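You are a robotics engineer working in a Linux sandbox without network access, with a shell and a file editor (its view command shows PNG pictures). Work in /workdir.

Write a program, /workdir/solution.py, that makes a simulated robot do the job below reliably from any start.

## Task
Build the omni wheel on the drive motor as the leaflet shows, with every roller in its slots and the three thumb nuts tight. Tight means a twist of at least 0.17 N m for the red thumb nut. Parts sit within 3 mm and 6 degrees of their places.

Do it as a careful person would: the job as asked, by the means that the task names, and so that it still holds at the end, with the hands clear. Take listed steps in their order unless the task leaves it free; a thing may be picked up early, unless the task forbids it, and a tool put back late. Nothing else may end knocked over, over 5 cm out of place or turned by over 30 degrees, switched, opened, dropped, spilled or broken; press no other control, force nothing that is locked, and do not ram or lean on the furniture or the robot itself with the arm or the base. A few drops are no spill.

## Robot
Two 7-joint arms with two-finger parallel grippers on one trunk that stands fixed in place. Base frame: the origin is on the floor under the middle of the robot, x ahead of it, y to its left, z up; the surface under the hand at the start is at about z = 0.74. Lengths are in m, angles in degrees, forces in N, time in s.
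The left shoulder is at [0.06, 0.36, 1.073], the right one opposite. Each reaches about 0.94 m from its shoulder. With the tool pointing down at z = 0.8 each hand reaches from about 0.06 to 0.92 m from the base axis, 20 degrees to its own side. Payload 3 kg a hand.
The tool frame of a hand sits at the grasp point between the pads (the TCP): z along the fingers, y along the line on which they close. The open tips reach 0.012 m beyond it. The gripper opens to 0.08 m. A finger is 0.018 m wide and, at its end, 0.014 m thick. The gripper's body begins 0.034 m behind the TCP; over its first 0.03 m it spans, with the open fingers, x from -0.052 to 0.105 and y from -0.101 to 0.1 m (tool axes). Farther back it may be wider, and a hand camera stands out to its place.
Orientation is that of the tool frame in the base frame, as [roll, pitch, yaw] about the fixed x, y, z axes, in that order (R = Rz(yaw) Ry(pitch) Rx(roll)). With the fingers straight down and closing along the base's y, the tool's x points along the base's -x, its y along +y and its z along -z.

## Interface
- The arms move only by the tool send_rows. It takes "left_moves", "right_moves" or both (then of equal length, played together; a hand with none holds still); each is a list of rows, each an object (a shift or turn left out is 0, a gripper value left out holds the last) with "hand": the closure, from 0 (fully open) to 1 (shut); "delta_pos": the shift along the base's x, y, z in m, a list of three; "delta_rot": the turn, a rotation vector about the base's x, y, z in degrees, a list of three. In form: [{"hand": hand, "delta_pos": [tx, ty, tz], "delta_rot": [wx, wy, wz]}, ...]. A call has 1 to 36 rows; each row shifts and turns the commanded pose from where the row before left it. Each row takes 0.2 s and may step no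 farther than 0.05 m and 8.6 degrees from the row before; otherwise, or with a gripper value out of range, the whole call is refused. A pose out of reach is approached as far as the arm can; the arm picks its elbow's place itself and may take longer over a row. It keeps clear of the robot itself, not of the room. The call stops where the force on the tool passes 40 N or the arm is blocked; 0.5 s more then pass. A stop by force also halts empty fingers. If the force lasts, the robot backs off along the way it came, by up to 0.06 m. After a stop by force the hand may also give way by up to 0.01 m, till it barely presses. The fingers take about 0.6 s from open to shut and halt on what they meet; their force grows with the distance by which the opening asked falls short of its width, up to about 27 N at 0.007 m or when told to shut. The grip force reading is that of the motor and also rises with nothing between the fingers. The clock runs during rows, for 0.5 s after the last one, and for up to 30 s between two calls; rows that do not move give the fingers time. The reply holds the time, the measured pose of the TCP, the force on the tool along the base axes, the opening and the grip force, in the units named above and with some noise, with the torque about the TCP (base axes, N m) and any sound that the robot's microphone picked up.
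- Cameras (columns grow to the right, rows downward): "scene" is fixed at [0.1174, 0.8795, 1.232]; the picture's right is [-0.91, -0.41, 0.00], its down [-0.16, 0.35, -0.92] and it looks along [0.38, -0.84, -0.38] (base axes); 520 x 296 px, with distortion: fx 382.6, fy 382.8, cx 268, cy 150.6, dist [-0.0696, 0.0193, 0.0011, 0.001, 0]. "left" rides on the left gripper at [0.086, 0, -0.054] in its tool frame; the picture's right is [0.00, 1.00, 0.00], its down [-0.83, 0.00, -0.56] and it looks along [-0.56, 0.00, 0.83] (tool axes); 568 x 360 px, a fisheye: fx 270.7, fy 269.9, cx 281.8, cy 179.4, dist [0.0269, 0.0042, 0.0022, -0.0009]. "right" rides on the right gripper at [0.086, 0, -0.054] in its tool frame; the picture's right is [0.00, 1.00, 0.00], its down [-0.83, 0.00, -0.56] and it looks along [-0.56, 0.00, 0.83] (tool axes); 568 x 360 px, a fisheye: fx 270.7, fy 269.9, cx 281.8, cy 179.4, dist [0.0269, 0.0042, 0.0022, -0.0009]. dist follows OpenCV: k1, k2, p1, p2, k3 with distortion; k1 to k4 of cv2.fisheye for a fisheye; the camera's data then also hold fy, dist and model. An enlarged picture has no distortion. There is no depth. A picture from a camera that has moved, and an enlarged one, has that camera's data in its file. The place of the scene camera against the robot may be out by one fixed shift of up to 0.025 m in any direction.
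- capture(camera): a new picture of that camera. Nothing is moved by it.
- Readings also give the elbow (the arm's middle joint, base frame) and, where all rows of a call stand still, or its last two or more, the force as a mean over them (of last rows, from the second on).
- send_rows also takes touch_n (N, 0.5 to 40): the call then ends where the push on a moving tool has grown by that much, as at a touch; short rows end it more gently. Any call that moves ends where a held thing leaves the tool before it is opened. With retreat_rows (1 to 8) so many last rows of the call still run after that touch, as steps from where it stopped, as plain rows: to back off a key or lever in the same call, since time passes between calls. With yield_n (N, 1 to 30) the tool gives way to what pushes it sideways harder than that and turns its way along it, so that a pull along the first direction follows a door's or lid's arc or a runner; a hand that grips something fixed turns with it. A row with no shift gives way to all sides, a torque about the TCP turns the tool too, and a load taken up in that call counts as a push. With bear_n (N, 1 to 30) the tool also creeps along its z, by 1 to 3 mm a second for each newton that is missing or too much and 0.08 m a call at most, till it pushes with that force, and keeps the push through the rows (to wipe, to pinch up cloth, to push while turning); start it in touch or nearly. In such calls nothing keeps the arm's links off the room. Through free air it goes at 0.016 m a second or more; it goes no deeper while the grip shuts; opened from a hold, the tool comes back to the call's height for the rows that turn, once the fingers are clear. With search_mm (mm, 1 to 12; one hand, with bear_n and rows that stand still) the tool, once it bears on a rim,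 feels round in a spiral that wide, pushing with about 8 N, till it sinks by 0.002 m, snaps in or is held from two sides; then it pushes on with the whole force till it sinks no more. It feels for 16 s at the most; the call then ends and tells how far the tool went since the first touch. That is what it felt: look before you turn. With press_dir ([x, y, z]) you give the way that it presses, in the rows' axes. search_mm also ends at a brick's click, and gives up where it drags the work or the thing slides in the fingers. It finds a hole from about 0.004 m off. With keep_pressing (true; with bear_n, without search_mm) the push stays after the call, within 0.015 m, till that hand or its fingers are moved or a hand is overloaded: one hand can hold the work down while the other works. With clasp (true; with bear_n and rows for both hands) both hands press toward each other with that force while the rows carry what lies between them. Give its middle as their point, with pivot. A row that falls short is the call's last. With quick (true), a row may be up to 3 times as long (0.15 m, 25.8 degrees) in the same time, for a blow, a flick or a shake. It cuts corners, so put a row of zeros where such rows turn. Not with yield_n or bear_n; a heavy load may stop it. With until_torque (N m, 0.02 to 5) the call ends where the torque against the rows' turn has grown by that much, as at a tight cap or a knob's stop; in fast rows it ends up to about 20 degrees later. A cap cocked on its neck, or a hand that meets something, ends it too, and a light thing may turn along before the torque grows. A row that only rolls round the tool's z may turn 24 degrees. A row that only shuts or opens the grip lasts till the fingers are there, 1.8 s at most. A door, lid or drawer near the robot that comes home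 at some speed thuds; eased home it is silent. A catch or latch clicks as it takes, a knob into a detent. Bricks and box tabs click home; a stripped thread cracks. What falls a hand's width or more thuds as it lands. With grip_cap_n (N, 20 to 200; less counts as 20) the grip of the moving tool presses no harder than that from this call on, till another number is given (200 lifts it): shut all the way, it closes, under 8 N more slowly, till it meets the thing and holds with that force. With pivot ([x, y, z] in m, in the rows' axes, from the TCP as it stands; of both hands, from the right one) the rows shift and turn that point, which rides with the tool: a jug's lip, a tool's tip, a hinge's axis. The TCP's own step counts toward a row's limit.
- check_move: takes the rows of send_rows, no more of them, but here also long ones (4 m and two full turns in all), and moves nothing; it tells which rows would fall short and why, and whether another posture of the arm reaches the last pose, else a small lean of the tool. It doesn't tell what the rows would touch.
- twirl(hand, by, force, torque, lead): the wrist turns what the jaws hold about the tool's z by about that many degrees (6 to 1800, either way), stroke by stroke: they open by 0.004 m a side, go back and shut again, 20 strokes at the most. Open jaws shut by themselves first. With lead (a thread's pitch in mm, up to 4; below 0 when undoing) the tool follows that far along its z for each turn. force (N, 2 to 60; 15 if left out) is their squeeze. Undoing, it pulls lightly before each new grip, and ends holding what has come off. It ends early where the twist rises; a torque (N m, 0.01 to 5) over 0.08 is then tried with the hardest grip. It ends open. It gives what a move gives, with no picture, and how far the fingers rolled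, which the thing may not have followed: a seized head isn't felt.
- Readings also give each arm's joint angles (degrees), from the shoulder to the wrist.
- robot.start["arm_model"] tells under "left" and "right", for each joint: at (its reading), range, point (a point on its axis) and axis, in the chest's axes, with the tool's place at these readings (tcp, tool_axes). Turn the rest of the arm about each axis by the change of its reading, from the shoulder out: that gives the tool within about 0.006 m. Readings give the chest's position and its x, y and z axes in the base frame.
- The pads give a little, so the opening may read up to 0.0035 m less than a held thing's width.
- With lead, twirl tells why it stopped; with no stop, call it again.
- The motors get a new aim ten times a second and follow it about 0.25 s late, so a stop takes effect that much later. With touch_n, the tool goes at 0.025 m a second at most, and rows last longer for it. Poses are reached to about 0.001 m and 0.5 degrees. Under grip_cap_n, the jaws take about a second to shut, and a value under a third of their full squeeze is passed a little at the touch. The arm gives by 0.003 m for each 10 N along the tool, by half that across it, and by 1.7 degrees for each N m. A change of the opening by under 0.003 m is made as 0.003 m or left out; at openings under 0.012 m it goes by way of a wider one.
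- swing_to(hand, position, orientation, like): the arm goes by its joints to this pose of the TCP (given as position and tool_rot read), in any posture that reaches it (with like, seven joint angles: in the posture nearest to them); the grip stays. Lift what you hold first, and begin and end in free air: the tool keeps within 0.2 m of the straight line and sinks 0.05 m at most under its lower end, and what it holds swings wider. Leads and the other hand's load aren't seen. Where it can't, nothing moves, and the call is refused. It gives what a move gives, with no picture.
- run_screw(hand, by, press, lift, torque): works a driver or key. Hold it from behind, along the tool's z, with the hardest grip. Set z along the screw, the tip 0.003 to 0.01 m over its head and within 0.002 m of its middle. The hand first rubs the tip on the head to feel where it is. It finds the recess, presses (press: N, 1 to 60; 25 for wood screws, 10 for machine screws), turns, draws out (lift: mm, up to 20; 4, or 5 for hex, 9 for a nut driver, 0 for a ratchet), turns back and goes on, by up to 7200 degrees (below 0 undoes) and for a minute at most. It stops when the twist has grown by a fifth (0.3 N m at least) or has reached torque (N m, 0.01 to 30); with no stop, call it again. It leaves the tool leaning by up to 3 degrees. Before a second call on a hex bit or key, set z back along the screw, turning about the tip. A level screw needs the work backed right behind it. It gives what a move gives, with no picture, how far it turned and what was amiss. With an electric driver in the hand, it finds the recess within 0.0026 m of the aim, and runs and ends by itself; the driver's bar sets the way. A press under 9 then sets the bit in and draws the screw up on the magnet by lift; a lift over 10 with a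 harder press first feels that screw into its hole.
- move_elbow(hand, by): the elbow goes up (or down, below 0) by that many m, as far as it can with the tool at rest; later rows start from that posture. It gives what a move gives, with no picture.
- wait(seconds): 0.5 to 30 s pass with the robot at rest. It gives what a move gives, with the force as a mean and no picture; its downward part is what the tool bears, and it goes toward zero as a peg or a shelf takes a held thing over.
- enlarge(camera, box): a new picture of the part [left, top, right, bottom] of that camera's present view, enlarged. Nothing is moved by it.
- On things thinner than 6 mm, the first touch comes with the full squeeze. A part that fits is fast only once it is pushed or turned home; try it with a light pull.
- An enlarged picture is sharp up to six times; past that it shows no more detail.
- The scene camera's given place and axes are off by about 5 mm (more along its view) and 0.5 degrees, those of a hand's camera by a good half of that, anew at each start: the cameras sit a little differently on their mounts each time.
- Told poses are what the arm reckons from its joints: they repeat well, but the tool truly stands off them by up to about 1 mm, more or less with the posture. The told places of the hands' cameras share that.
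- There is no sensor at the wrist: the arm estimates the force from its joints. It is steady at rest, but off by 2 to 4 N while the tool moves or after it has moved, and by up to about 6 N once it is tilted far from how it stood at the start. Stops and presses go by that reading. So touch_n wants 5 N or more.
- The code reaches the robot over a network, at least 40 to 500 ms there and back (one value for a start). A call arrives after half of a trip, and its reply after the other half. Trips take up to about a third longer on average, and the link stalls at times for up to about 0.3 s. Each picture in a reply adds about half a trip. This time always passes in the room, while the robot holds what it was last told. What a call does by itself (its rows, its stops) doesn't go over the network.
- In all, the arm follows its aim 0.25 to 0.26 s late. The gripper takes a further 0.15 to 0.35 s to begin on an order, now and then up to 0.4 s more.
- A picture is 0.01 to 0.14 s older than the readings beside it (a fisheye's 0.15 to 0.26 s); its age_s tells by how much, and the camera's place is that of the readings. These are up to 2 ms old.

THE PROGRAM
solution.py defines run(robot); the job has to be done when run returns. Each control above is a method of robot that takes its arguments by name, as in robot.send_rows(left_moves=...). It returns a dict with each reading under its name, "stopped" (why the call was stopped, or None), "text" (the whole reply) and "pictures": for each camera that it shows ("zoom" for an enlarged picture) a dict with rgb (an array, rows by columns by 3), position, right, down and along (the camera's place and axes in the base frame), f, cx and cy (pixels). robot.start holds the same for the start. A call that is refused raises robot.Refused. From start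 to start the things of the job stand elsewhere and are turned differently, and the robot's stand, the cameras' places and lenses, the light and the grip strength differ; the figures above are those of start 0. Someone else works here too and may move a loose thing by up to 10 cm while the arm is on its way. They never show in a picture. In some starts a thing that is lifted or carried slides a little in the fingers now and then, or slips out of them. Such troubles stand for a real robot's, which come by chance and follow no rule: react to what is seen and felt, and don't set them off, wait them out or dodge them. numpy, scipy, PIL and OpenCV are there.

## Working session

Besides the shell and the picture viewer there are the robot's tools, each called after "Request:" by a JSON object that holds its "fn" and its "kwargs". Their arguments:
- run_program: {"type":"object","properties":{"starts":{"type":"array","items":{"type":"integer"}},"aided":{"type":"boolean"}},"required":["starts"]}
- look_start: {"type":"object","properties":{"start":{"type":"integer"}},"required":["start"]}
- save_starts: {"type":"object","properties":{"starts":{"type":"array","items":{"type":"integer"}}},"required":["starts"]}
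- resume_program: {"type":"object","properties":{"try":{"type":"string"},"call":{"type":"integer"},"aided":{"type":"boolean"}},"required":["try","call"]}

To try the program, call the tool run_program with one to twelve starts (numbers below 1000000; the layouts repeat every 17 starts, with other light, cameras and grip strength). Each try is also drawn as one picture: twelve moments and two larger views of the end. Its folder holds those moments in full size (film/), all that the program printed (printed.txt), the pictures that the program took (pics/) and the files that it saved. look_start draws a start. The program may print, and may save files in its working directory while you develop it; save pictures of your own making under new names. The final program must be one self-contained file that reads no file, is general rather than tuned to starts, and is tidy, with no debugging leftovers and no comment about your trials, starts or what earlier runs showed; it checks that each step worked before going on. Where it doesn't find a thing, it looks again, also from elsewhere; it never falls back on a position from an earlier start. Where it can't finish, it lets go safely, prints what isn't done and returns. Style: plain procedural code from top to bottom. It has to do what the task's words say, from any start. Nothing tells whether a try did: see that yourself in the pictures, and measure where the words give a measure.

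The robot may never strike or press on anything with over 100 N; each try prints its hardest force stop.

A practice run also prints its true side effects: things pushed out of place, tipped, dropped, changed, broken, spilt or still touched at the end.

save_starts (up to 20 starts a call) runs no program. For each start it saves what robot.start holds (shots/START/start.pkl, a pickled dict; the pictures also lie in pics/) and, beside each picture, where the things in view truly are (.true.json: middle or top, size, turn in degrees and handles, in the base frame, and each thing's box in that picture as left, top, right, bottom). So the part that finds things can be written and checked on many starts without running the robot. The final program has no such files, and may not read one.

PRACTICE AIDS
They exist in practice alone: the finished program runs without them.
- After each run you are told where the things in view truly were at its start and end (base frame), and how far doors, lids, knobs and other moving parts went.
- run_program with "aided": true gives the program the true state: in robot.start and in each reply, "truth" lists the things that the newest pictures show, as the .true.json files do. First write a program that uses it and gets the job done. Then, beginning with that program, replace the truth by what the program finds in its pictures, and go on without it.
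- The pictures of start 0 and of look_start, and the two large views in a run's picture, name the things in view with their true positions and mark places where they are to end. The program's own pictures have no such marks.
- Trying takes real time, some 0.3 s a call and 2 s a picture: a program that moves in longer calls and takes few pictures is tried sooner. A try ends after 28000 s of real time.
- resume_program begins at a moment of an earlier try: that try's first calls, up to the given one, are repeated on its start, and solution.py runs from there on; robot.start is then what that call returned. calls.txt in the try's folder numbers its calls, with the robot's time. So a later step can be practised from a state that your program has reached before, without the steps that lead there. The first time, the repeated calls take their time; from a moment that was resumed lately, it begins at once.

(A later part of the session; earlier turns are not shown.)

```bash
cd /workdir && cat src/40_scene.py src/50_planning.py src/60_handling.py src/70_steps.py
```

```text
# ---------------------------------------------------------------- what is known of the table

SHAPES = (ORANGE, GREY, WHITE, RING, ROLLER, NUT, BUSH)
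MOTOR_CLOUDS = ([box((-0.065, 0.065), (-0.065, 0.065), (0.0, BASE_TOP), 0.01), drum(0.04, BASE_TOP, FLANGE_TOP),
                 drum(0.008, FLANGE_TOP, SHAFT_TOP)] + [drum(0.003, FLANGE_TOP, STUD_TOP, stud) for stud in STUDS])


def cloud_of(thing):
    return placed(thing["pose"], thing["shape"]["cloud"])


def fixed_clouds(hand="right"):
    """The leaflet, the motor and what is mounted on it, where this arm reckons them to be."""
    if not state["motor"]:
        return []
    motor = state["motor"][hand]
    return ([placed(state["leaflet"], LEAFLET_CLOUD)] + [placed(motor, cloud) for cloud in MOTOR_CLOUDS]
            + [placed(motor, cloud_of(part)) for part in state["built"]])


def obstacles(hand, without=()):
    columns = [drum(0.085, TABLE, shoulder(arm)[2] + 0.08, shoulder(arm)) for arm in HANDS]
    loose = [cloud_of(thing) for thing in state["things"] if not any(thing is other for other in without)]
    return np.vstack(columns + fixed_clouds(hand) + loose)


def standing_over(hand, z):
    """What may hide something at this height from the cameras."""
    return [np.maximum(cloud, [-9, -9, z]) for cloud in fixed_clouds(hand) if cloud[:, 2].max() > z + 0.003]


def loose(shape):
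    return [thing for thing in state["things"] if thing["shape"] is shape]


def take_note(hand, view, shapes):
    """Brings the list of loose things of these shapes up to date with a picture."""
    size = view["image"].shape[0]
    for shape in shapes:
        hiding = standing_over(hand, TABLE + shape["height"]) + fixed_clouds(hand)[:1]
        if shape in (NUT, BUSH):
            hiding += [cloud_of(thing) for thing in loose(ORANGE)]
        try:
            poses = (find_flat if "edges" in shape else find_small)(view, shape, hiding)
        except Trouble:
            continue
        seen = unhidden(view, hiding)
        for thing in loose(shape):
            replaced = any("edges" in shape or apart(pose[0], thing["pose"][0]) < 0.016 for pose in poses)
            if replaced or sample(seen, np.clip(project(view, cloud_of(thing)), 0, size)).all():
                forget(thing)
        state["things"] += [{"shape": shape, "pose": pose} for pose in poses]


def forget(thing):
    state["things"] = [other for other in state["things"] if other is not thing]


def note_bare_table(view):
    """Keeps the places that show nothing but table top, as spots to set things aside."""
    grain = 0.005
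    centre, half = footprint(view, TABLE)
    image, seen, places = plan_of(view, centre, half, grain, ())
    shares = image / (image.sum(2, keepdims=True) + 1)
    usual = np.median(image[seen > 0], 0)
    wood = (np.abs(shares - usual / usual.sum()).sum(2) < 0.09) & (image.sum(2) > 0.6 * usual.sum()) & (seen > 0)
    bare = cv2.erode(wood.astype(np.uint8), np.ones((17, 17), np.uint8), borderValue=0)
    state["bare"] += list(places[::6, ::6][bare[::6, ::6] > 0])


def overview(hand, x, y, height=0.58, far=0.34):
    """A picture of the table from high over a place."""
    frame = rot_y(22) @ DOWN
    swing(hand, (np.array([x, y, TABLE + height]) - frame @ MOUNT[0], frame))
    set_fingers(hand, 0.08)
    return look(hand, box((x - 0.28, x + far), (y - 0.3, y + 0.3), (TABLE, TABLE)))


def survey(shapes, shift=(0.0, 0.0)):
    """Looks over the whole table for things of these shapes."""
    for hand, y in (("left", 0.42), ("right", 0.03), ("right", -0.33)):
        park(other_hand(hand))
        view = overview(hand, 0.44 + shift[0], y + shift[1])
        take_note(hand, view, shapes)
        note_bare_table(view)


def find_motor_and_leaflet():
    park("left")
    for x, y, height in ((0.44, 0.05, 0.58), (0.5, -0.05, 0.52), (0.4, 0.12, 0.5), (0.46, -0.15, 0.58)):
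        view = overview("right", x, y, height, 0.5)
        leaflet = find_leaflet(view)
        motor = leaflet and find_motor(view, [placed(leaflet, LEAFLET_CLOUD)])
        if motor:
            state.update(leaflet=leaflet, motor={hand: motor for hand in HANDS})
            return
    raise Trouble("the motor and the leaflet were not found")


def calibrate(hand, spin):
    """Finds how the camera sits on this hand, and the motor's place, from four views of the motor."""
    motor = state["motor"]["right"]
    middle, yaws = motor[0] + 0.07 * UP, np.arange(-180, 180, 15)
    joints, awkward = postures(hand, [viewpoint(middle, 0.25, yaw, 0, 27) for yaw in yaws])
    views = []
    for wrist, tilt in ((40, 0), (-45, 0), (-130, 0), (-90, 28)):
        yaw = yaws[np.argmin(np.abs(joints[:, 6] - wrist - spin) + 100 * awkward)]
        travel(hand, viewpoint(middle, 0.25, yaw, tilt, 27 - 0.6 * tilt))
        views.append(look(hand, motor[0] + np.vstack([circle(0.092, 0, 12), circle(0.035, STUD_TOP, 12)])))
    options = [[match_motor(view, motor, (angle - 2, angle, angle + 2)) for view in views] for angle in (0, 90, 180, 270)]
    best = max(options, key=lambda option: sum(score for score, _ in option))
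    poses = [fit([view], MOTOR, guess, (0.003, 0.005, 0.4, 2))[0] for view, (_, guess) in zip(views, best)]
    correction, motor, quality = solve_mount(views, poses)
    if quality < 0.45:
        raise Trouble("the %s camera's views of the motor do not agree" % hand)
    state["mount"][hand] = correction
    state["motor"].update({arm: motor for arm in (HANDS if hand == "right" else (hand,))})


# ---------------------------------------------------------------- choosing grips

HOVER = 0.11


def hold(grip, width, gap, penalty=0.0, mounts=True):
    """A way to hold a thing: the tool's pose in the thing's frame, the width between the pads and the opening around it."""
    return {"held": inverse(grip), "width": width, "gap": gap, "penalty": penalty, "mounts": mounts}


def from_above(tip, tilt):
    """A tool pose, leaning away from its camera by a tilt, whose lowest fingertip corner is as deep as this point."""
    frame = rot_y(tilt) @ DOWN
    return np.array(tip) + 0.009 * abs(np.sin(np.radians(tilt))) * UP - FINGERTIP * frame[:, 2], frame


def plate_holds(shape, depth, tilts):
    """The pads wedge into two gaps, between the hub and the arms that flank the gap between them."""
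    return [hold(compose((np.zeros(3), rot_z(shape["gaps_at"])),
                         from_above((0.034 - 0.003 * np.tan(np.radians(tilt)), 0, -depth), tilt)), 0.072, 0.08, tilt / 60)
            for tilt in tilts]


def spins(step):
    return [(rot_z(angle), 0.0) for angle in range(0, 360, step)]


END_GRIP = (np.array([-FINGERTIP - AXLE_RADIUS - 0.0012, 0, 0]), rot_y(90) @ rot_z(90))
GREY.update(turns=spins(60), holds=plate_holds(GREY, 0.0105, (14, 24)))
ORANGE.update(turns=spins(60), holds=plate_holds(ORANGE, 0.012, (0, 14, 24)))
WHITE.update(turns=spins(60), holds=plate_holds(WHITE, 0.0065, (0, 10)))
RING.update(turns=spins(60), holds=[hold(compose((np.zeros(3), rot_z(angle)), from_above((0, 0, -0.0055), tilt)),
                                         0.076, 0.08, tilt / 60) for angle in (0, 30) for tilt in (0, 15, -15, 30)])
BUSH.update(turns=spins(15), holds=[hold(from_above((0, 0, -0.009 - tilt / 8000), tilt), 2 * BUSH_RADIUS, 0.036, tilt / 60, tilt < 20)
                                    for tilt in (0, 15, 30, 42)])
NUT.update(turns=spins(15), holds=[hold(from_above((0, 0, -0.009 - abs(tilt) / 12000), tilt), 2 * NUT_RADIUS, 0.034,
                                        abs(tilt) / 60, tilt == 0) for tilt in (0, 20, -20, 36)])
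ROLLER.update(turns=[(rot_x(flip) @ rot_z(roll), abs(roll) / 50) for flip in (0, 180) for roll in (0, 8, -8, 18, -18, 30, -30)],
              holds=[hold(END_GRIP, 2 * ROLLER_HALF, 0.046)]
              + [hold(compose((np.zeros(3), rot_y(-90)), from_above((0, 0, -0.004 - abs(tilt) / 10000), tilt)),
                      2 * ROLLER_RADIUS, 0.034, abs(tilt) / 60, False) for tilt in (0, 15, -15, 30)])


def tool_at(pose, held):
    """The tool's pose that has a held thing at this pose."""
    return compose(pose, inverse(held))


def backed(pose, distance):
    return pose[0] - distance * pose[1][:, 2], pose[1]


def variants(shape, pose):
    return [((pose[0], pose[1] @ frame), penalty) for frame, penalty in shape["turns"]]


def reach_costs(hand, poses, hovers):
    joints, awkward = postures(hand, poses + hovers)
    wrist = np.abs(joints[:len(poses), 6] - joint_angles(hand)[6]) / 900
    return awkward[:len(poses)] + 0.5 * awkward[len(poses):] + wrist


def least_costly(costs, extra):
    """The lowest sum of a cost and its dearer extra, which is worked out only where it can matter; and its number."""
    best = (np.inf, None)
    for number in np.argsort(costs):
        if costs[number] >= best[0]:
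            break
        total = costs[number] + extra(number)
        if total < best[0]:
            best = (total, number)
    return best


def best_pick(hand, thing, way, cloud):
    """Cost of the best pick of a thing with this hold, and the thing's pose turned to suit it."""
    options = variants(thing["shape"], thing["pose"])
    poses = [tool_at(pose, way["held"]) for pose, _ in options]
    costs = reach_costs(hand, poses, [backed(pose, HOVER) for pose in poses]) + [penalty for _, penalty in options]
    screens = np.vstack(standing_over(hand, TABLE + 0.04))

    def cramped(number):
        room = clearance(poses[number], way["gap"], cloud)
        eye = placed(backed(poses[number], HOVER), MOUNT[0])
        ray = eye - thing["pose"][0]
        beside = screens - thing["pose"][0] - np.outer(np.clip((screens[:, 2] - thing["pose"][0][2]) / ray[2], 0, 1), ray)
        hidden = np.linalg.norm(beside, axis=1).min() < 0.015
        return np.inf if room < 0.002 or hidden else max(0.0, 1 - room / 0.004) + 0.3 * max(0.0, 1 - room / 0.012)

    cost, number = least_costly(costs, cramped)
    return cost, number is not None and options[number][0]


def release_height(pose, gap, cloud, most):
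    """How far over a pose the hand has to stay to be clear of everything; infinite if that is more than the most."""
    height = 0.0
    while height <= most:
        room = clearance(raised(pose, height), gap, cloud)
        if room >= 0.0008:
            return height
        height += max(0.0003, 0.0008 - room)
    return np.inf


def best_seat(hand, shape, way, seats, cloud):
    """Cost of the best way to set a thing with this hold on one of the seats, its pose there, and that seat's number."""
    options = [(pose, penalty, number) for number, seat in enumerate(seats) for pose, penalty in variants(shape, seat)]
    poses = [tool_at(pose, way["held"]) for pose, _, _ in options]
    costs = reach_costs(hand, poses, [raised(pose, 0.1) for pose in poses]) + [option[1] for option in options]
    leaflet = fixed_clouds(hand)[0]

    def cramped(number):
        near_leaflet = clearance(poses[number], way["gap"], leaflet) < 0.008
        return np.inf if near_leaflet else 60 * release_height(poses[number], way["gap"], cloud, shape["drop"])

    cost, number = least_costly(costs, cramped)
    return (cost,) + ((None, None) if number is None else options[number][::2])


def plan(things, seats_for, mounting):
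    """The best hand, thing, hold and seat, or None. seats_for gives the seats as a hand reckons them."""
    best, seatings = None, {}
    for hand in HANDS:
        parked = tool(hand)[0][2] > 1.15
        for thing in things:
            cloud = obstacles(hand, [thing])
            for kind, way in enumerate(thing["shape"]["holds"]):
                if mounting and not way["mounts"]:
                    continue
                if (hand, kind) not in seatings:
                    seatings[hand, kind] = best_seat(hand, thing["shape"], way, seats_for(hand), cloud)
                cost = (seatings[hand, kind][0] + way["penalty"] + 0.3 * parked
                        + 2 * min(0.25, apart(thing["pose"][0], state["motor"][hand][0])))
                if cost < (best["cost"] if best else np.inf):
                    pick_cost, pose = best_pick(hand, thing, way, cloud)
                    if cost + pick_cost < (best["cost"] if best else np.inf):
                        best = {"cost": cost + pick_cost, "hand": hand, "thing": thing, "way": way, "pose": pose,
                                "seat": seatings[hand, kind][1], "number": seatings[hand, kind][2]}
    return best


# ---------------------------------------------------------------- picking and placing

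def around(shape, pose, margin=0.012):
    """The corners of a box around a thing, to frame a picture."""
    cloud = placed(pose, shape["cloud"])
    return box(*zip(cloud.min(0) - [margin, margin, 0], cloud.max(0) + [margin, margin, 0]))


def turned_by(first, second):
    return np.degrees(Rotation.from_matrix(first[1] @ second[1].T).magnitude())


def refit(hand, views, shape, guess, spread, reach):
    return fit(views, shape, guess, spread, reach, standing_over(hand, placed(guess, shape["cloud"])[:, 2].max()))


def locate(hand, thing, guess, views):
    """Takes one more picture of a loose thing and gives its pose; if it is not there, looks around and gives up."""
    shape = thing["shape"]
    views.append(look(hand, around(shape, guess)))
    try:
        pose, quality = refit(hand, views, shape, guess, (0.004, 0.004, shape["sway"], 8), 0.006 if len(views) == 1 else 0.002)
    except Trouble:
        quality = 0.0
    if quality > 0.5:
        thing["pose"] = pose
        return pose
    forget(thing)
    if len(views) > 1:
        move(hand, backed(tool(hand), 0.08))
    look_around(hand, guess[0], [shape])
    raise Trouble("the %s is not where it was" % shape["name"])


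def look_around(hand, place, shapes):
    """Brings the things near a place up to date."""
    yaws = np.arange(-180, 180, 30)
    poses = [viewpoint(np.r_[place[:2], TABLE], 0.36, yaw, 20, 8) for yaw in yaws]
    joints, awkward = postures(hand, poses)
    travel(hand, poses[np.argmin(awkward + np.abs(joints[:, 6] - joint_angles(hand)[6]) / 300)])
    take_note(hand, look(hand, circle(0.19, TABLE, 12, place)), shapes)


def pick(choice):
    """Takes a loose thing in the chosen way and lifts it."""
    hand, thing, way = choice["hand"], choice["thing"], choice["way"]
    shape, views = thing["shape"], []
    travel(hand, backed(tool_at(choice["pose"], way["held"]), HOVER))
    set_fingers(hand, way["gap"])
    pose = choice["pose"]
    for distance in (0.035, 0.0):
        pose = locate(hand, thing, pose, views)
        grip = tool_at(pose, way["held"])
        if clearance(grip, way["gap"], obstacles(hand, [thing])) < 0.001:
            move(hand, backed(grip, HOVER))
            raise Trouble("there is no room to grip the %s that way" % shape["name"])
        if move(hand, backed(grip, distance), 0.015) if distance else feel(hand, grip):
            move(hand, backed(grip, HOVER))
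            raise Trouble("the fingers met something over the %s" % shape["name"])
    settle(hand, grip)
    width = set_fingers(hand, 0.0)
    if not -0.005 < width - way["width"] < 0.004:
        set_fingers(hand, way["gap"])
        move(hand, backed(grip, HOVER))
        raise Trouble("the grip on the %s closed to %.1f mm" % (shape["name"], 1000 * width))
    forget(thing)
    state["load"][hand] = {"shape": shape, "held": compose(inverse(tool(hand)), pose), "way": way, "width": width}
    move(hand, raised(tool(hand), 0.008), 0.004)
    move(hand, backed(raised(grip, 0.008), HOVER))


def check_load(hand):
    load = state["load"][hand]
    if opening(hand) < load["width"] - 0.004:
        state["load"][hand] = None
        raise Trouble("the %s slipped out of the fingers" % load["shape"]["name"])


def measure_load(hand, more=()):
    """Sees how the thing lies in the fingers. The picture shows more points too, and is returned."""
    load = state["load"][hand]
    guess = compose(tool(hand), load["held"])
    view = look(hand, np.vstack([around(load["shape"], guess, 0.004), *more]))
    check_load(hand)
    pose, quality = fit([view], load["shape"], compose(view["tool"], load["held"]), (0.002, 0.002, 4, 3), 0.003)
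    if quality < 0.4:
        raise Trouble("the %s is not seen well in the fingers" % load["shape"]["name"])
    load["held"] = compose(inverse(view["tool"]), pose)
    return view


def let_go(hand):
    way = state["load"][hand]["way"]
    set_fingers(hand, way["gap"])
    state["load"][hand] = None
    move(hand, raised(tool(hand), 0.012), 0.006)


def lower(hand, seat, entry):
    """Brings the load down onto its seat, which it begins to enter this far above; tells how far over it it stays."""
    load = state["load"][hand]
    for height in (entry + 0.016, entry + 0.004):
        goal = tool_at(seat, load["held"])
        if height > entry + 0.01:
            stopped = move(hand, raised(goal, height), 0.012)
            measure_load(hand)
        else:
            stopped = feel(hand, raised(goal, height))
        if stopped:
            return height
    settle(hand, raised(goal, height))
    drop = release_height(goal, load["way"]["gap"], obstacles(hand), load["shape"]["drop"] + 0.004)
    if not np.isfinite(drop):
        return height
    feel(hand, raised(goal, drop))
    check_load(hand)
    return tool(hand)[0][2] - goal[0][2] - drop


# ---------------------------------------------------------------- the steps of the leaflet

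def level(z, angle=0.0, centre=(0.0, 0.0)):
    return np.r_[centre[:2], z], rot_z(angle)


def roller_seats(plate):
    """The six roller places of a mounted plate, in the motor's frame."""
    angles = plate["shape"]["gaps_at"] + 60 * np.arange(6)
    return [compose(plate["pose"], (ROLLER_CIRCLE * direction(angle) - POCKET_SINK * UP, rot_z(angle + 90) @ rot_y(90)))
            for angle in angles]


def inspect(hand, shape, seat):
    """Looks at a part on the wheel; gives its pose and how well that fits the picture."""
    view = look(hand, around(shape, seat))
    return refit(hand, [view], shape, seat, (0.002, 0.003, 3, 3), 0.003)


def put_on(shape, seats, entry):
    """Mounts one part of this shape on one of the seats, given in the motor's frame. Returns that seat's number."""
    choice = plan(loose(shape), lambda hand: [compose(state["motor"][hand], seat) for seat in seats], True)
    if not choice:
        raise Trouble("no way was found to mount a %s" % shape["name"])
    hand, seat = choice["hand"], choice["seat"]
    pick(choice)
    travel(hand, raised(tool_at(seat, choice["way"]["held"]), max(entry + 0.035, TABLE + STUD_TOP + 0.04 - seat[0][2])))
    if shape is ROLLER:
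        plate = [part for part in state["built"] if "gaps_at" in part["shape"]][-1]
        guess = compose(state["motor"][hand], plate["pose"])
        view = measure_load(hand, [placed(guess, circle(0.06, 0.0, 12))])
        hiding = standing_over(hand, guess[0][2]) + [placed(compose(view["tool"], state["load"][hand]["held"]), ROLLER["cloud"])]
        pose, quality = fit([view], plate["shape"], guess, (0.001, 0.0005, 0.3, 1.5), 0.002, hiding)
        if quality > 0.5:
            seat = compose(pose, compose(inverse(guess), seat))
            plate["pose"] = compose(inverse(state["motor"][hand]), pose)
    else:
        measure_load(hand)
    short = lower(hand, seat, entry)
    if shape is NUT:
        return hand, seat, choice["number"]
    let_go(hand)
    move(hand, raised(tool(hand), 0.075))
    pose, quality = inspect(hand, shape, seat)
    state["built"].append({"shape": shape, "pose": compose(inverse(state["motor"][hand]), pose if "gaps_at" in shape else seat)})
    return hand, seat, choice["number"]


BUSH["drop"], GREY["drop"], ORANGE["drop"], WHITE["drop"], RING["drop"], ROLLER["drop"], NUT["drop"] = 0.014, 0.002, 0.002, 0.011, 0.003, 0.004, 0.002
for _s in (GREY, ORANGE, WHITE, RING): _s["sway"] = 2
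```

```bash
cd /workdir && cat dev/hooks.py dev/t1.py tmp/common.py tmp/mock.py tmp/plan_test.py
```

```text
import pickle as _pk, os as _os, base64 as _b64, zlib as _z, time as _t
np.set_printoptions(precision=1, suppress=True, linewidth=200)
_n = [0]; _calls = [0]; _log = open('log.txt', 'w')
def say(*a):
    print('%6.1f c%d' % (state['reading']['time_s'], _calls[0]), *a, file=_log, flush=True)
def _wrap(name):
    def deco(f):
        old = globals()[name]
        globals()[name] = lambda *a, **k: f(old, *a, **k)
    return deco
def _rel(p, q):
    return '%s mm %s deg' % ((p[0] - q[0]) * 1000, Rotation.from_matrix(p[1] @ q[1].T).as_rotvec(degrees=True))
@_wrap('look')
def _(old, hand, points):
    v = old(hand, points); _calls[0] += 1
    d = dict(v); d['image'] = np.clip(np.round(v['image']), 0, 255).astype(np.uint8); d['side'] = hand; d['time'] = state['reading']['time_s']
    d['opening'] = opening(hand); d['mount'] = state['mount'][hand].copy(); d['points'] = np.asarray(points); d['state'] = _snap(False)
    d['image'] = cv2.imencode('.png', d['image'])[1]
    _pk.dump(d, open('v%03d.pkl' % _n[0], 'wb')); v['n'] = _n[0]; _n[0] += 1
    return v
@_wrap('command')
def _(old, name, **k):
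    try: r = old(name, **k)
    except Exception as e:
        say('REFUSED', name, e); raise
    _calls[0] += 1
    if r['stopped'] or name == 'twirl' or 'search_mm' in k or 'ound' in r['text'] or 'hear' in r['text']:
        say('  !', name, r['stopped'], '|', ' / '.join(l for l in r['text'].split('\n') if not l.startswith(('left_', 'right_', 'chest', 'time_s'))))
    return r
@_wrap('fit')
def _(old, views, shape, guess, *a, **k):
    p, q = old(views, shape, guess, *a, **k)
    if not _quiet[0]:
        say('  fit v%s %s q=%.2f' % (views[-1].get('n'), shape['name'], q), _rel(p, guess))
        _pk.dump((shape['name'], guess, p, q), open('f%03d.pkl' % views[-1].get('n'), 'ab'))
    return p, q
_quiet = [0]
@_wrap('take_note')
def _(old, hand, view, shapes):
    _quiet[0] = 1
    try: old(hand, view, shapes)
    finally: _quiet[0] = 0
    say('note v%d' % view['n'], [(s['colour'], len(loose(s))) for s in shapes])
@_wrap('feel')
def _(old, hand, pose, *a, **k):
    r = old(hand, pose, *a, **k); say('  feel', _rel(tool(hand), pose), 'F', state['reading'][hand + '_wrist_force']); return r
@_wrap('settle')
def _(old, hand, pose):
    c = _calls[0]; old(hand, pose)
    if _calls[0] > c: say('  settle', _calls[0] - c, _rel(tool(hand), pose))
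@_wrap('set_fingers')
def _(old, hand, w):
    r = old(hand, w)
    if w == 0: say('  shut', r, state['reading'][hand + '_gripper_force'], state['reading'][hand + '_wrist_force'])
    return r
@_wrap('pick')
def _(old, c):
    g = tool_at(c['pose'], c['way']['held'])
    say('PICK', c['thing']['shape']['name'], c['hand'], 'cost %.2f' % c['cost'], c['pose'][0] * 1000, 'lean %.0f yaw %.0f' % (lean_of(g[1][:, 2]), heading(-g[1][:, 0])), 'seat', c['number'], 'w', c['way']['width'], postures(c['hand'], [g])[0][0].round())
    return old(c)
@_wrap('lower')
def _(old, hand, seat, entry):
    r = old(hand, seat, entry); l = state['load'][hand]
    say('  lowered short %.1f' % (r * 1000), 'load-seat', _rel(compose(tool(hand), l['held']), seat), 'held', _rel(l['held'], l['way']['held'])); return r
_SH = {s['name']: s for s in SHAPES}
def _conv(x, to):
    if isinstance(x, dict):
        if to and x.get('name') in _SH and 'outline' in x: return '@' + x['name']
        return {k: _conv(v, to) for k, v in x.items()}
    if isinstance(x, list): return [_conv(v, to) for v in x]
    if not to and isinstance(x, str) and x.startswith('@'): return _SH[x[1:]]
    return x
def _snap(full=True):
    s = _conv({k: v for k, v in state.items() if k not in ('robot', 'reading') and (full or k != 'bare')}, True)
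    if full:
        st = state['robot'].start
        s['_start'] = {k: st[k] for k in ('arm_model', 'chest position', 'chest axes')}
        s['_start']['pictures'] = {h: dict(st['pictures'][h], rgb=np.zeros(st['pictures'][h]['rgb'].shape[:2] + (0,))) for h in HANDS}
    return s
def checkpoint(tag):
    _pk.dump(_snap(), open('c%04d.pkl' % _calls[0], 'wb')); say('CHECKPOINT', tag)
def restore(robot, blob, calls):
    s = _conv(_pk.loads(_z.decompress(_b64.b64decode(blob))), False)
    reading = dict(robot.start); robot.start.update(s.pop('_start')); _calls[0] = calls
    state.update(s, robot=robot, reading=reading)
    command('wait', seconds=0.5)
def attempt(f, *a):
    for k in range(3):
        try: return f(*a)
        except Trouble as e:
            say('TROUBLE', e)
            if any(state['load'].values()): raise
    raise Trouble('gave up')
def run(robot):
    state.update(robot=robot, reading=robot.start, mount={h: np.zeros(6) for h in HANDS}, load={h: None for h in HANDS},
                 motor={}, things=[], built=[], bare=[])
    rows=[{'delta_pos':[0,0,0.04]}]*4
    command('send_rows',left_moves=rows,right_moves=rows)
    find_motor_and_leaflet()
    for h in ('right','left'):
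        calibrate(h,0); say('CAL',h,state['mount'][h][:3]*1000,np.degrees(state['mount'][h][3:]),state['motor'][h][0]*1000,heading(state['motor'][h][1][:,0]))
    survey(SHAPES); checkpoint('survey')
    z=FLANGE_TOP
    attempt(put_on,BUSH,[level(z+BUSH_HEIGHT)],STUD_TOP-z); checkpoint('bush')
    for sh in (GREY,ORANGE,WHITE,RING):
        attempt(put_on,sh,[level(z+sh['height'])],STUD_TOP-z); z+=sh['height']; checkpoint(sh['name'])
        if sh in (GREY,ORANGE):
            plate=state['built'][-1]; free=list(range(6))
            while free:
                n=attempt(put_on,ROLLER,[roller_seats(plate)[k] for k in free],0.016)[2]; free.pop(n); checkpoint('roller')
    h,seat,n=attempt(put_on,NUT,[level(STUD_TOP+NUT_HEIGHT,0,s) for s in STUDS],0.0); checkpoint('nut on stud')
import glob,pickle,json,sys
src=''.join(open(f).read() for f in sorted(glob.glob('/workdir/src/*.py')))
exec(compile(src,'sol','exec'))
np.set_printoptions(precision=2,suppress=True,linewidth=200)
MR=np.array([[0,1,0],[-0.8265,0,-0.563],[-0.563,0,0.8265]]).T; _U,_,_V=np.linalg.svd(MR);MR=_U@_V
def oldview(d,m=np.zeros(6)):
    A=np.array([d['right'],d['down'],d['along']]).T; U,_,V=np.linalg.svd(A); Rt=U@V@MR.T
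    tool=(d['tool'][0],Rt); m=np.array(m,float)
    return dict(rgb=d['rgb'],image=cv2.GaussianBlur(d['rgb'].astype(np.float32),(0,0),0.8),f=d['f'],centre=np.array([d['cx'],d['cy']]),tool=tool,
       pose=compose(tool,(np.array([0.086,0,-0.0547])+m[:3]/1000,turn(np.radians(m[3:]))@MR)),hand=[])
def overlay(view,pts,sc=1,im=None,col=(255,0,255)):
    if im is None: im=cv2.resize(view['rgb'],None,fx=sc,fy=sc,interpolation=cv2.INTER_CUBIC)
    for q in project(view,pts): cv2.circle(im,tuple(np.round(np.clip(q+0.5,-999,2999)*sc*16-8).astype(int).tolist()),12,col,-1,cv2.LINE_AA,4)
    return im
def save(ims,name='m1',cols=3):
    ims=list(ims)
    while len(ims)%cols: ims.append(np.zeros_like(ims[0]))
    cv2.imwrite(f'/workdir/tmp/{name}.png',np.vstack([np.hstack(ims[i:i+cols]) for i in range(0,len(ims),cols)])[...,::-1])
def truth(s): 
    return json.load(open(f'/workdir/shots/{s}/pics/000_left.true.json'))['things']

def loadview(run,n,mount=None):
    d=pickle.load(open(f'/workdir/runs/{run}/v{n:03d}.pkl','rb')); d['rgb']=d['image']=d['image'] if d['image'].ndim==3 else cv2.imdecode(d['image'],1); d['n']=n; d['image']=d['image'].astype(np.float32)
    if mount is not None: d['pose']=camera_on(d['tool'],mount)
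    return d
def runtruth(run): return pickle.load(open(f'/workdir/runs/{run}/truth.pkl','rb'))
S9=[1,2,3,6,9,10,11,12,13,14]
import sys,pickle,json,numpy as np
G={}; exec(compile(open('/workdir/solution.py').read(),'solution.py','exec'),G)
from scipy.spatial.transform import Rotation
class Mock:
    Refused=RuntimeError
    def __init__(s,n):
        s.start=pickle.load(open(f'/workdir/shots/{n}/start.pkl','rb')); s.start['truth']=json.load(open(f'/workdir/shots/{n}/pics/000_left.true.json'))['things']; s.r=dict(s.start)
    def setp(s,h,p,R):
        j,a=G['postures'](h,[(p,R)]); s.r[h+'_position']=p; s.r[h+'_tool_rot']=Rotation.from_matrix(R).as_euler('xyz',degrees=True); s.r[h+'_joint angles']=j[0]
        if not np.isfinite(a[0]): print('  mock: out of reach',h,p,j[0])
    def send_rows(s,**k):
        for h in ('left','right'):
            if h+'_moves' in k:
                p,R=G['tool'](h)
                for row in k[h+'_moves']:
                    p=p+row.get('delta_pos',0); R=Rotation.from_rotvec(row.get('delta_rot',[0,0,0]),degrees=True).as_matrix()@R
                s.setp(h,p,R)
        return dict(s.r)
    def swing_to(s,hand,position,orientation,like):
        s.setp(hand,np.array(position),Rotation.from_euler('xyz',orientation,degrees=True).as_matrix()); return dict(s.r)
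    def wait(s,seconds): return dict(s.r)
    def enlarge(s,camera,box):
        A=G['tool'](camera)[1]@G['MOUNT'][1]; print('  box',box)
        return {'pictures':{'zoom':dict(rgb=np.zeros((8,8,3),np.uint8),right=A[:,0],down=A[:,1],along=A[:,2],f=500,cx=4,cy=4)}}
for n in sys.argv[1:]: G['run'](Mock(int(n)))
import sys,time,pickle,json,os
os.chdir('/workdir/tmp/junk')
exec(compile(open('/workdir/solution.py').read(),'solution.py','exec'))
class R: pass
for s in map(int,sys.argv[1:]):
    r=R(); r.start=pickle.load(open(f'/workdir/shots/{s}/start.pkl','rb'))
    state.update(robot=r, reading=r.start, mount={h: np.zeros(6) for h in HANDS}, load={h: None for h in HANDS},motor={}, things=[], built=[], bare=[])
    V=[]
    for n in (2,0,1):
        d=pickle.load(open(f'/workdir/runs/009_start{s}/v{n:03d}.pkl','rb')); d['image']=d['image'].astype(np.float32); d['n']=n; h=d['side']
        C=pickle.load(open('/workdir/tmp/cal.pkl','rb')); d['pose']=camera_on(d['tool'],C[s,h][0]); V.append(d)
    state['leaflet']=find_leaflet(V[0]); state['motor']={h:C[s,h][1] for h in HANDS}
    for v in V: take_note(v['side'],v,SHAPES); note_bare_table(v)
    pickle.dump(_snap(),open(f'../world{s}.pkl','wb'))
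    out=f"{s} {[len(loose(x)) for x in SHAPES]} bare {len(state['bare'])}: "
    def go(sh,seats):
        global out
        t=time.time(); c=plan(loose(sh),lambda h:[compose(state['motor'][h],x) for x in seats],True)
        if not c: out+=f" [{sh['colour']} NONE {[t['pose'][0][:2].round(2).tolist() for t in loose(sh)]}]".replace('array',''); state['built'].append(dict(shape=sh,pose=seats[0])); return 0
        out+=f" {sh['colour'][:2]}{c['hand'][0].upper()}{c['cost']:.1f}/{lean_of(tool_at(c['pose'],c['way']['held'])[1][:,2]):.0f}/{lean_of(tool_at(c['seat'],c['way']['held'])[1][:,2]):.0f}"+(f"({time.time()-t:.0f}s)" if time.time()-t>2 else '')
        forget(c['thing']); state['built'].append(dict(shape=sh,pose=seats[c['number']])); return c['number']
    z=FLANGE_TOP; go(BUSH,[level(z+BUSH_HEIGHT)])
    for sh in (GREY,ORANGE,WHITE,RING):
        z+=sh['height']; go(sh,[level(z)])
        if sh in (GREY,ORANGE):
            seats=roller_seats(state['built'][-1])
            while seats: seats.pop(go(ROLLER,seats))
    seats=[level(z+NUT_HEIGHT,0,x) for x in STUDS]
    while seats: seats.pop(go(NUT,seats))
    print(out)
```

Request:
{"fn": "run_program", "kwargs": {"starts": [11,1,2], "aided": true}}

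```text
start 11: the program crashed; ended at 121 s after 55 calls; force stops 0; side effects: none; picture: runs/010_start11/film.png
truly, at the start (base frame, m): drive motor middle [0.592, 0.028, 0.806], turned 91.0 degrees; brass bush middle [0.333, 0.4, 0.762], turned -146.0 degrees; grey star plate middle [0.411, 0.227, 0.746], turned -94.0 degrees; orange star plate middle [0.596, 0.217, 0.754], turned -103.0 degrees; white star plate middle [0.584, 0.401, 0.744], turned -91.0 degrees; clamp ring middle [0.373, -0.054, 0.743], turned 54.0 degrees; blue roller middle [0.42, -0.413, 0.752], turned -168.0 degrees; blue roller middle [0.403, 0.048, 0.752], turned -72.0 degrees; blue roller middle [0.408, -0.261, 0.752], turned -92.0 degrees; blue roller middle [0.467, -0.087, 0.752], turned 55.0 degrees; blue roller middle [0.602, -0.33, 0.758], turned -121.0 degrees; blue roller middle [0.583, -0.47, 0.752], turned -125.0 degrees; blue roller middle [0.635, -0.125, 0.752], turned 79.0 degrees; blue roller middle [0.536, -0.079, 0.752], turned 3.0 degrees; blue roller middle [0.478, -0.005, 0.752], turned 72.0 degrees; blue roller middle [0.67, -0.371, 0.752], turned -81.0 degrees
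truly, at the end (base frame, m): drive motor middle [0.592, 0.028, 0.806], turned 91.0 degrees; brass bush middle [0.333, 0.4, 0.762], turned -146.0 degrees; grey star plate middle [0.411, 0.227, 0.746], turned -94.0 degrees; orange star plate middle [0.596, 0.217, 0.754], turned -103.0 degrees; white star plate middle [0.584, 0.401, 0.744], turned -91.0 degrees; clamp ring middle [0.373, -0.054, 0.743], turned 54.0 degrees; blue roller middle [0.42, -0.413, 0.752], turned -168.0 degrees; blue roller middle [0.403, 0.048, 0.752], turned -72.0 degrees; blue roller middle [0.408, -0.261, 0.752], turned -92.0 degrees; blue roller middle [0.467, -0.087, 0.752], turned 55.0 degrees; blue roller middle [0.602, -0.33, 0.758], turned -121.0 degrees; blue roller middle [0.583, -0.47, 0.752], turned -125.0 degrees; blue roller middle [0.635, -0.125, 0.752], turned 79.0 degrees; blue roller middle [0.536, -0.079, 0.752], turned 3.0 degrees; blue roller middle [0.478, -0.005, 0.752], turned 72.0 degrees; blue roller middle [0.67, -0.371, 0.752], turned -81.0 degrees
Traceback (most recent call last):
  File "solution.py", line 1335, in run
    attempt(put_on,BUSH,[level(z+BUSH_HEIGHT)],STUD_TOP-z); checkpoint('bush')
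    ~~~~~~~^^^^^^^^^^^^^^^^^^^^^^^^^^^^^^^^^^^^^^^^^^^^^^^
  File "solution.py", line 1320, in attempt
    try: return f(*a)
                ~^^^^
  File "solution.py", line 1206, in put_on
    pick(choice)
    ~~~~^^^^^^^^
  File "solution.py", line 1240, in <lambda>
    globals()[name] = lambda *a, **k: f(old, *a, **k)
                                      ~^^^^^^^^^^^^^^
  File "solution.py", line 1291, in _
    return old(c)
  File "solution.py", line 1109, in pick
    travel(hand, backed(tool_at(choice["pose"], way["held"]), HOVER))
    ~~~~~~^^^^^^^^^^^^^^^^^^^^^^^^^^^^^^^^^^^^^^^^^^^^^^^^^^^^^^^^^^^
  File "solution.py", line 719, in travel
    swing(hand, pose)
    ~~~~~^^^^^^^^^^^^
  File "solution.py", line 704, in swing
    stopped = command("swing_to", hand=hand, position=positions[0].tolist(), like=posture.tolist(),
              ~~~~~~~^^^^^^^^^^^^^^^^^^^^^^^^^^^^^^^^^^^^^^^^^^^^^^^^^^^^^^^^^^^^^^^^^^^^^^^^^^^^^^
  File "solution.py", line 1240, in <lambda>
    globals()[name] = lambda *a, **k: f(old, *a, **k)
                                      ~^^^^^^^^^^^^^^
  File "solution.py", line 1254, in _
    try: r = old(name, **k)
             ~~~^^^^^^^^^^^
  File "solution.py", line 540, in command
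    state["reading"] = getattr(state["robot"], name)(**arguments)
                       ~~~~~~~~~~~~~~~~~~~~~~~~~~~~~^^^^^^^^^^^^^
Refused: it found no way there; nothing moved

start 1: the program crashed; ended at 255 s after 163 calls; force stops 0; side effects: none; picture: runs/010_start1/film.png
truly, at the start (base frame, m): drive motor middle [0.611, 0.159, 0.806], turned -90.0 degrees; brass bush middle [0.323, 0.051, 0.762], turned 29.0 degrees; grey star plate middle [0.402, 0.346, 0.746], turned -81.0 degrees; orange star plate middle [0.587, 0.356, 0.754], turned -100.0 degrees; white star plate middle [0.438, 0.573, 0.744], turned 160.0 degrees; clamp ring middle [0.346, 0.138, 0.743], turned 11.0 degrees; blue roller middle [0.46, 0.203, 0.752], turned 131.0 degrees; blue roller middle [0.392, -0.166, 0.752], turned 5.0 degrees; blue roller middle [0.407, 0.024, 0.752], turned 1.0 degrees; blue roller middle [0.349, -0.038, 0.752], turned -11.0 degrees; blue roller middle [0.55, -0.313, 0.752], turned 8.0 degrees; blue roller middle [0.53, -0.039, 0.758], turned -115.0 degrees; blue roller middle [0.486, 0.062, 0.752], turned 51.0 degrees; blue roller middle [0.647, 0.036, 0.752], turned 125.0 degrees; blue roller middle [0.47, 0.132, 0.752], turned 145.0 degrees; blue roller middle [0.351, -0.101, 0.752], turned -144.0 degrees
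truly, at the end (base frame, m): drive motor middle [0.611, 0.159, 0.806], turned -90.0 degrees; brass bush middle [0.612, 0.159, 0.828], turned 13.0 degrees; grey star plate middle [0.612, 0.159, 0.812], turned -89.0 degrees; orange star plate middle [0.587, 0.356, 0.754], turned -100.0 degrees; white star plate middle [0.438, 0.573, 0.744], turned 160.0 degrees; clamp ring middle [0.346, 0.138, 0.743], turned 11.0 degrees; blue roller middle [0.46, 0.203, 0.752], turned 131.0 degrees; blue roller middle [0.392, -0.166, 0.752], turned 5.0 degrees; blue roller middle [0.407, 0.024, 0.752], turned 1.0 degrees; blue roller middle [0.349, -0.038, 0.752], turned -11.0 degrees; blue roller middle [0.55, -0.313, 0.752], turned 8.0 degrees; blue roller middle [0.667, 0.128, 0.814], turned -119.0 degrees; blue roller middle [0.486, 0.062, 0.752], turned 51.0 degrees; blue roller middle [0.647, 0.036, 0.752], turned 125.0 degrees; blue roller middle [0.47, 0.132, 0.752], turned 145.0 degrees; blue roller middle [0.351, -0.101, 0.752], turned -144.0 degrees
Traceback (most recent call last):
  File "solution.py", line 1341, in run
    n=attempt(put_on,ROLLER,[roller_seats(plate)[k] for k in free],0.016)[2]; free.pop(n); checkpoint('roller')
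      ~~~~~~~^^^^^^^^^^^^^^^^^^^^^^^^^^^^^^^^^^^^^^^^^^^^^^^^^^^^^^^^^^^^
  File "solution.py", line 1324, in attempt
    raise Trouble('gave up')
<run_path>.Trouble: gave up

start 2: the program crashed; ended at 370 s after 214 calls; force stops 0; side effects: none; picture: runs/010_start2/film.png
truly, at the start (base frame, m): drive motor middle [0.506, 0.169, 0.806], turned -89.0 degrees; brass bush middle [0.358, -0.004, 0.762], turned -147.0 degrees; grey star plate middle [0.4, 0.346, 0.746], turned 10.0 degrees; orange star plate middle [0.599, 0.354, 0.754], turned -94.0 degrees; white star plate middle [0.562, 0.541, 0.744], turned -5.0 degrees; clamp ring middle [0.349, 0.14, 0.743], turned -76.0 degrees; blue roller middle [0.652, -0.011, 0.752], turned -121.0 degrees; blue roller middle [0.67, 0.195, 0.752], turned 176.0 degrees; blue roller middle [0.391, 0.061, 0.752], turned -92.0 degrees; blue roller middle [0.438, -0.306, 0.752], turned -142.0 degrees; blue roller middle [0.691, -0.224, 0.752], turned -71.0 degrees; blue roller middle [0.436, 0.004, 0.752], turned 71.0 degrees; blue roller middle [0.623, 0.096, 0.752], turned 54.0 degrees; blue roller middle [0.346, -0.094, 0.752], turned 65.0 degrees; blue roller middle [0.35, 0.139, 0.755], turned 107.0 degrees; blue roller middle [0.689, -0.012, 0.752], turned -53.0 degrees
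truly, at the end (base frame, m): drive motor middle [0.506, 0.169, 0.806], turned -89.0 degrees; brass bush middle [0.507, 0.169, 0.828], turned -114.0 degrees; grey star plate middle [0.506, 0.169, 0.812], turned -29.0 degrees; orange star plate middle [0.599, 0.354, 0.754], turned -94.0 degrees; white star plate middle [0.562, 0.541, 0.744], turned -5.0 degrees; clamp ring middle [0.349, 0.14, 0.743], turned -76.0 degrees; blue roller middle [0.652, -0.011, 0.752], turned -121.0 degrees; blue roller middle [0.67, 0.195, 0.752], turned 176.0 degrees; blue roller middle [0.56, 0.202, 0.814], turned -58.0 degrees; blue roller middle [0.438, -0.306, 0.752], turned -142.0 degrees; blue roller middle [0.691, -0.224, 0.752], turned -71.0 degrees; blue roller middle [0.436, 0.004, 0.752], turned 71.0 degrees; blue roller middle [0.623, 0.096, 0.752], turned 54.0 degrees; blue roller middle [0.346, -0.094, 0.752], turned 65.0 degrees; blue roller middle [0.35, 0.139, 0.755], turned 107.0 degrees; blue roller middle [0.689, -0.012, 0.752], turned -53.0 degrees
Traceback (most recent call last):
  File "solution.py", line 1341, in run
    n=attempt(put_on,ROLLER,[roller_seats(plate)[k] for k in free],0.016)[2]; free.pop(n); checkpoint('roller')
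      ~~~~~~~^^^^^^^^^^^^^^^^^^^^^^^^^^^^^^^^^^^^^^^^^^^^^^^^^^^^^^^^^^^^
  File "solution.py", line 1324, in attempt
    raise Trouble('gave up')
<run_path>.Trouble: gave up
```

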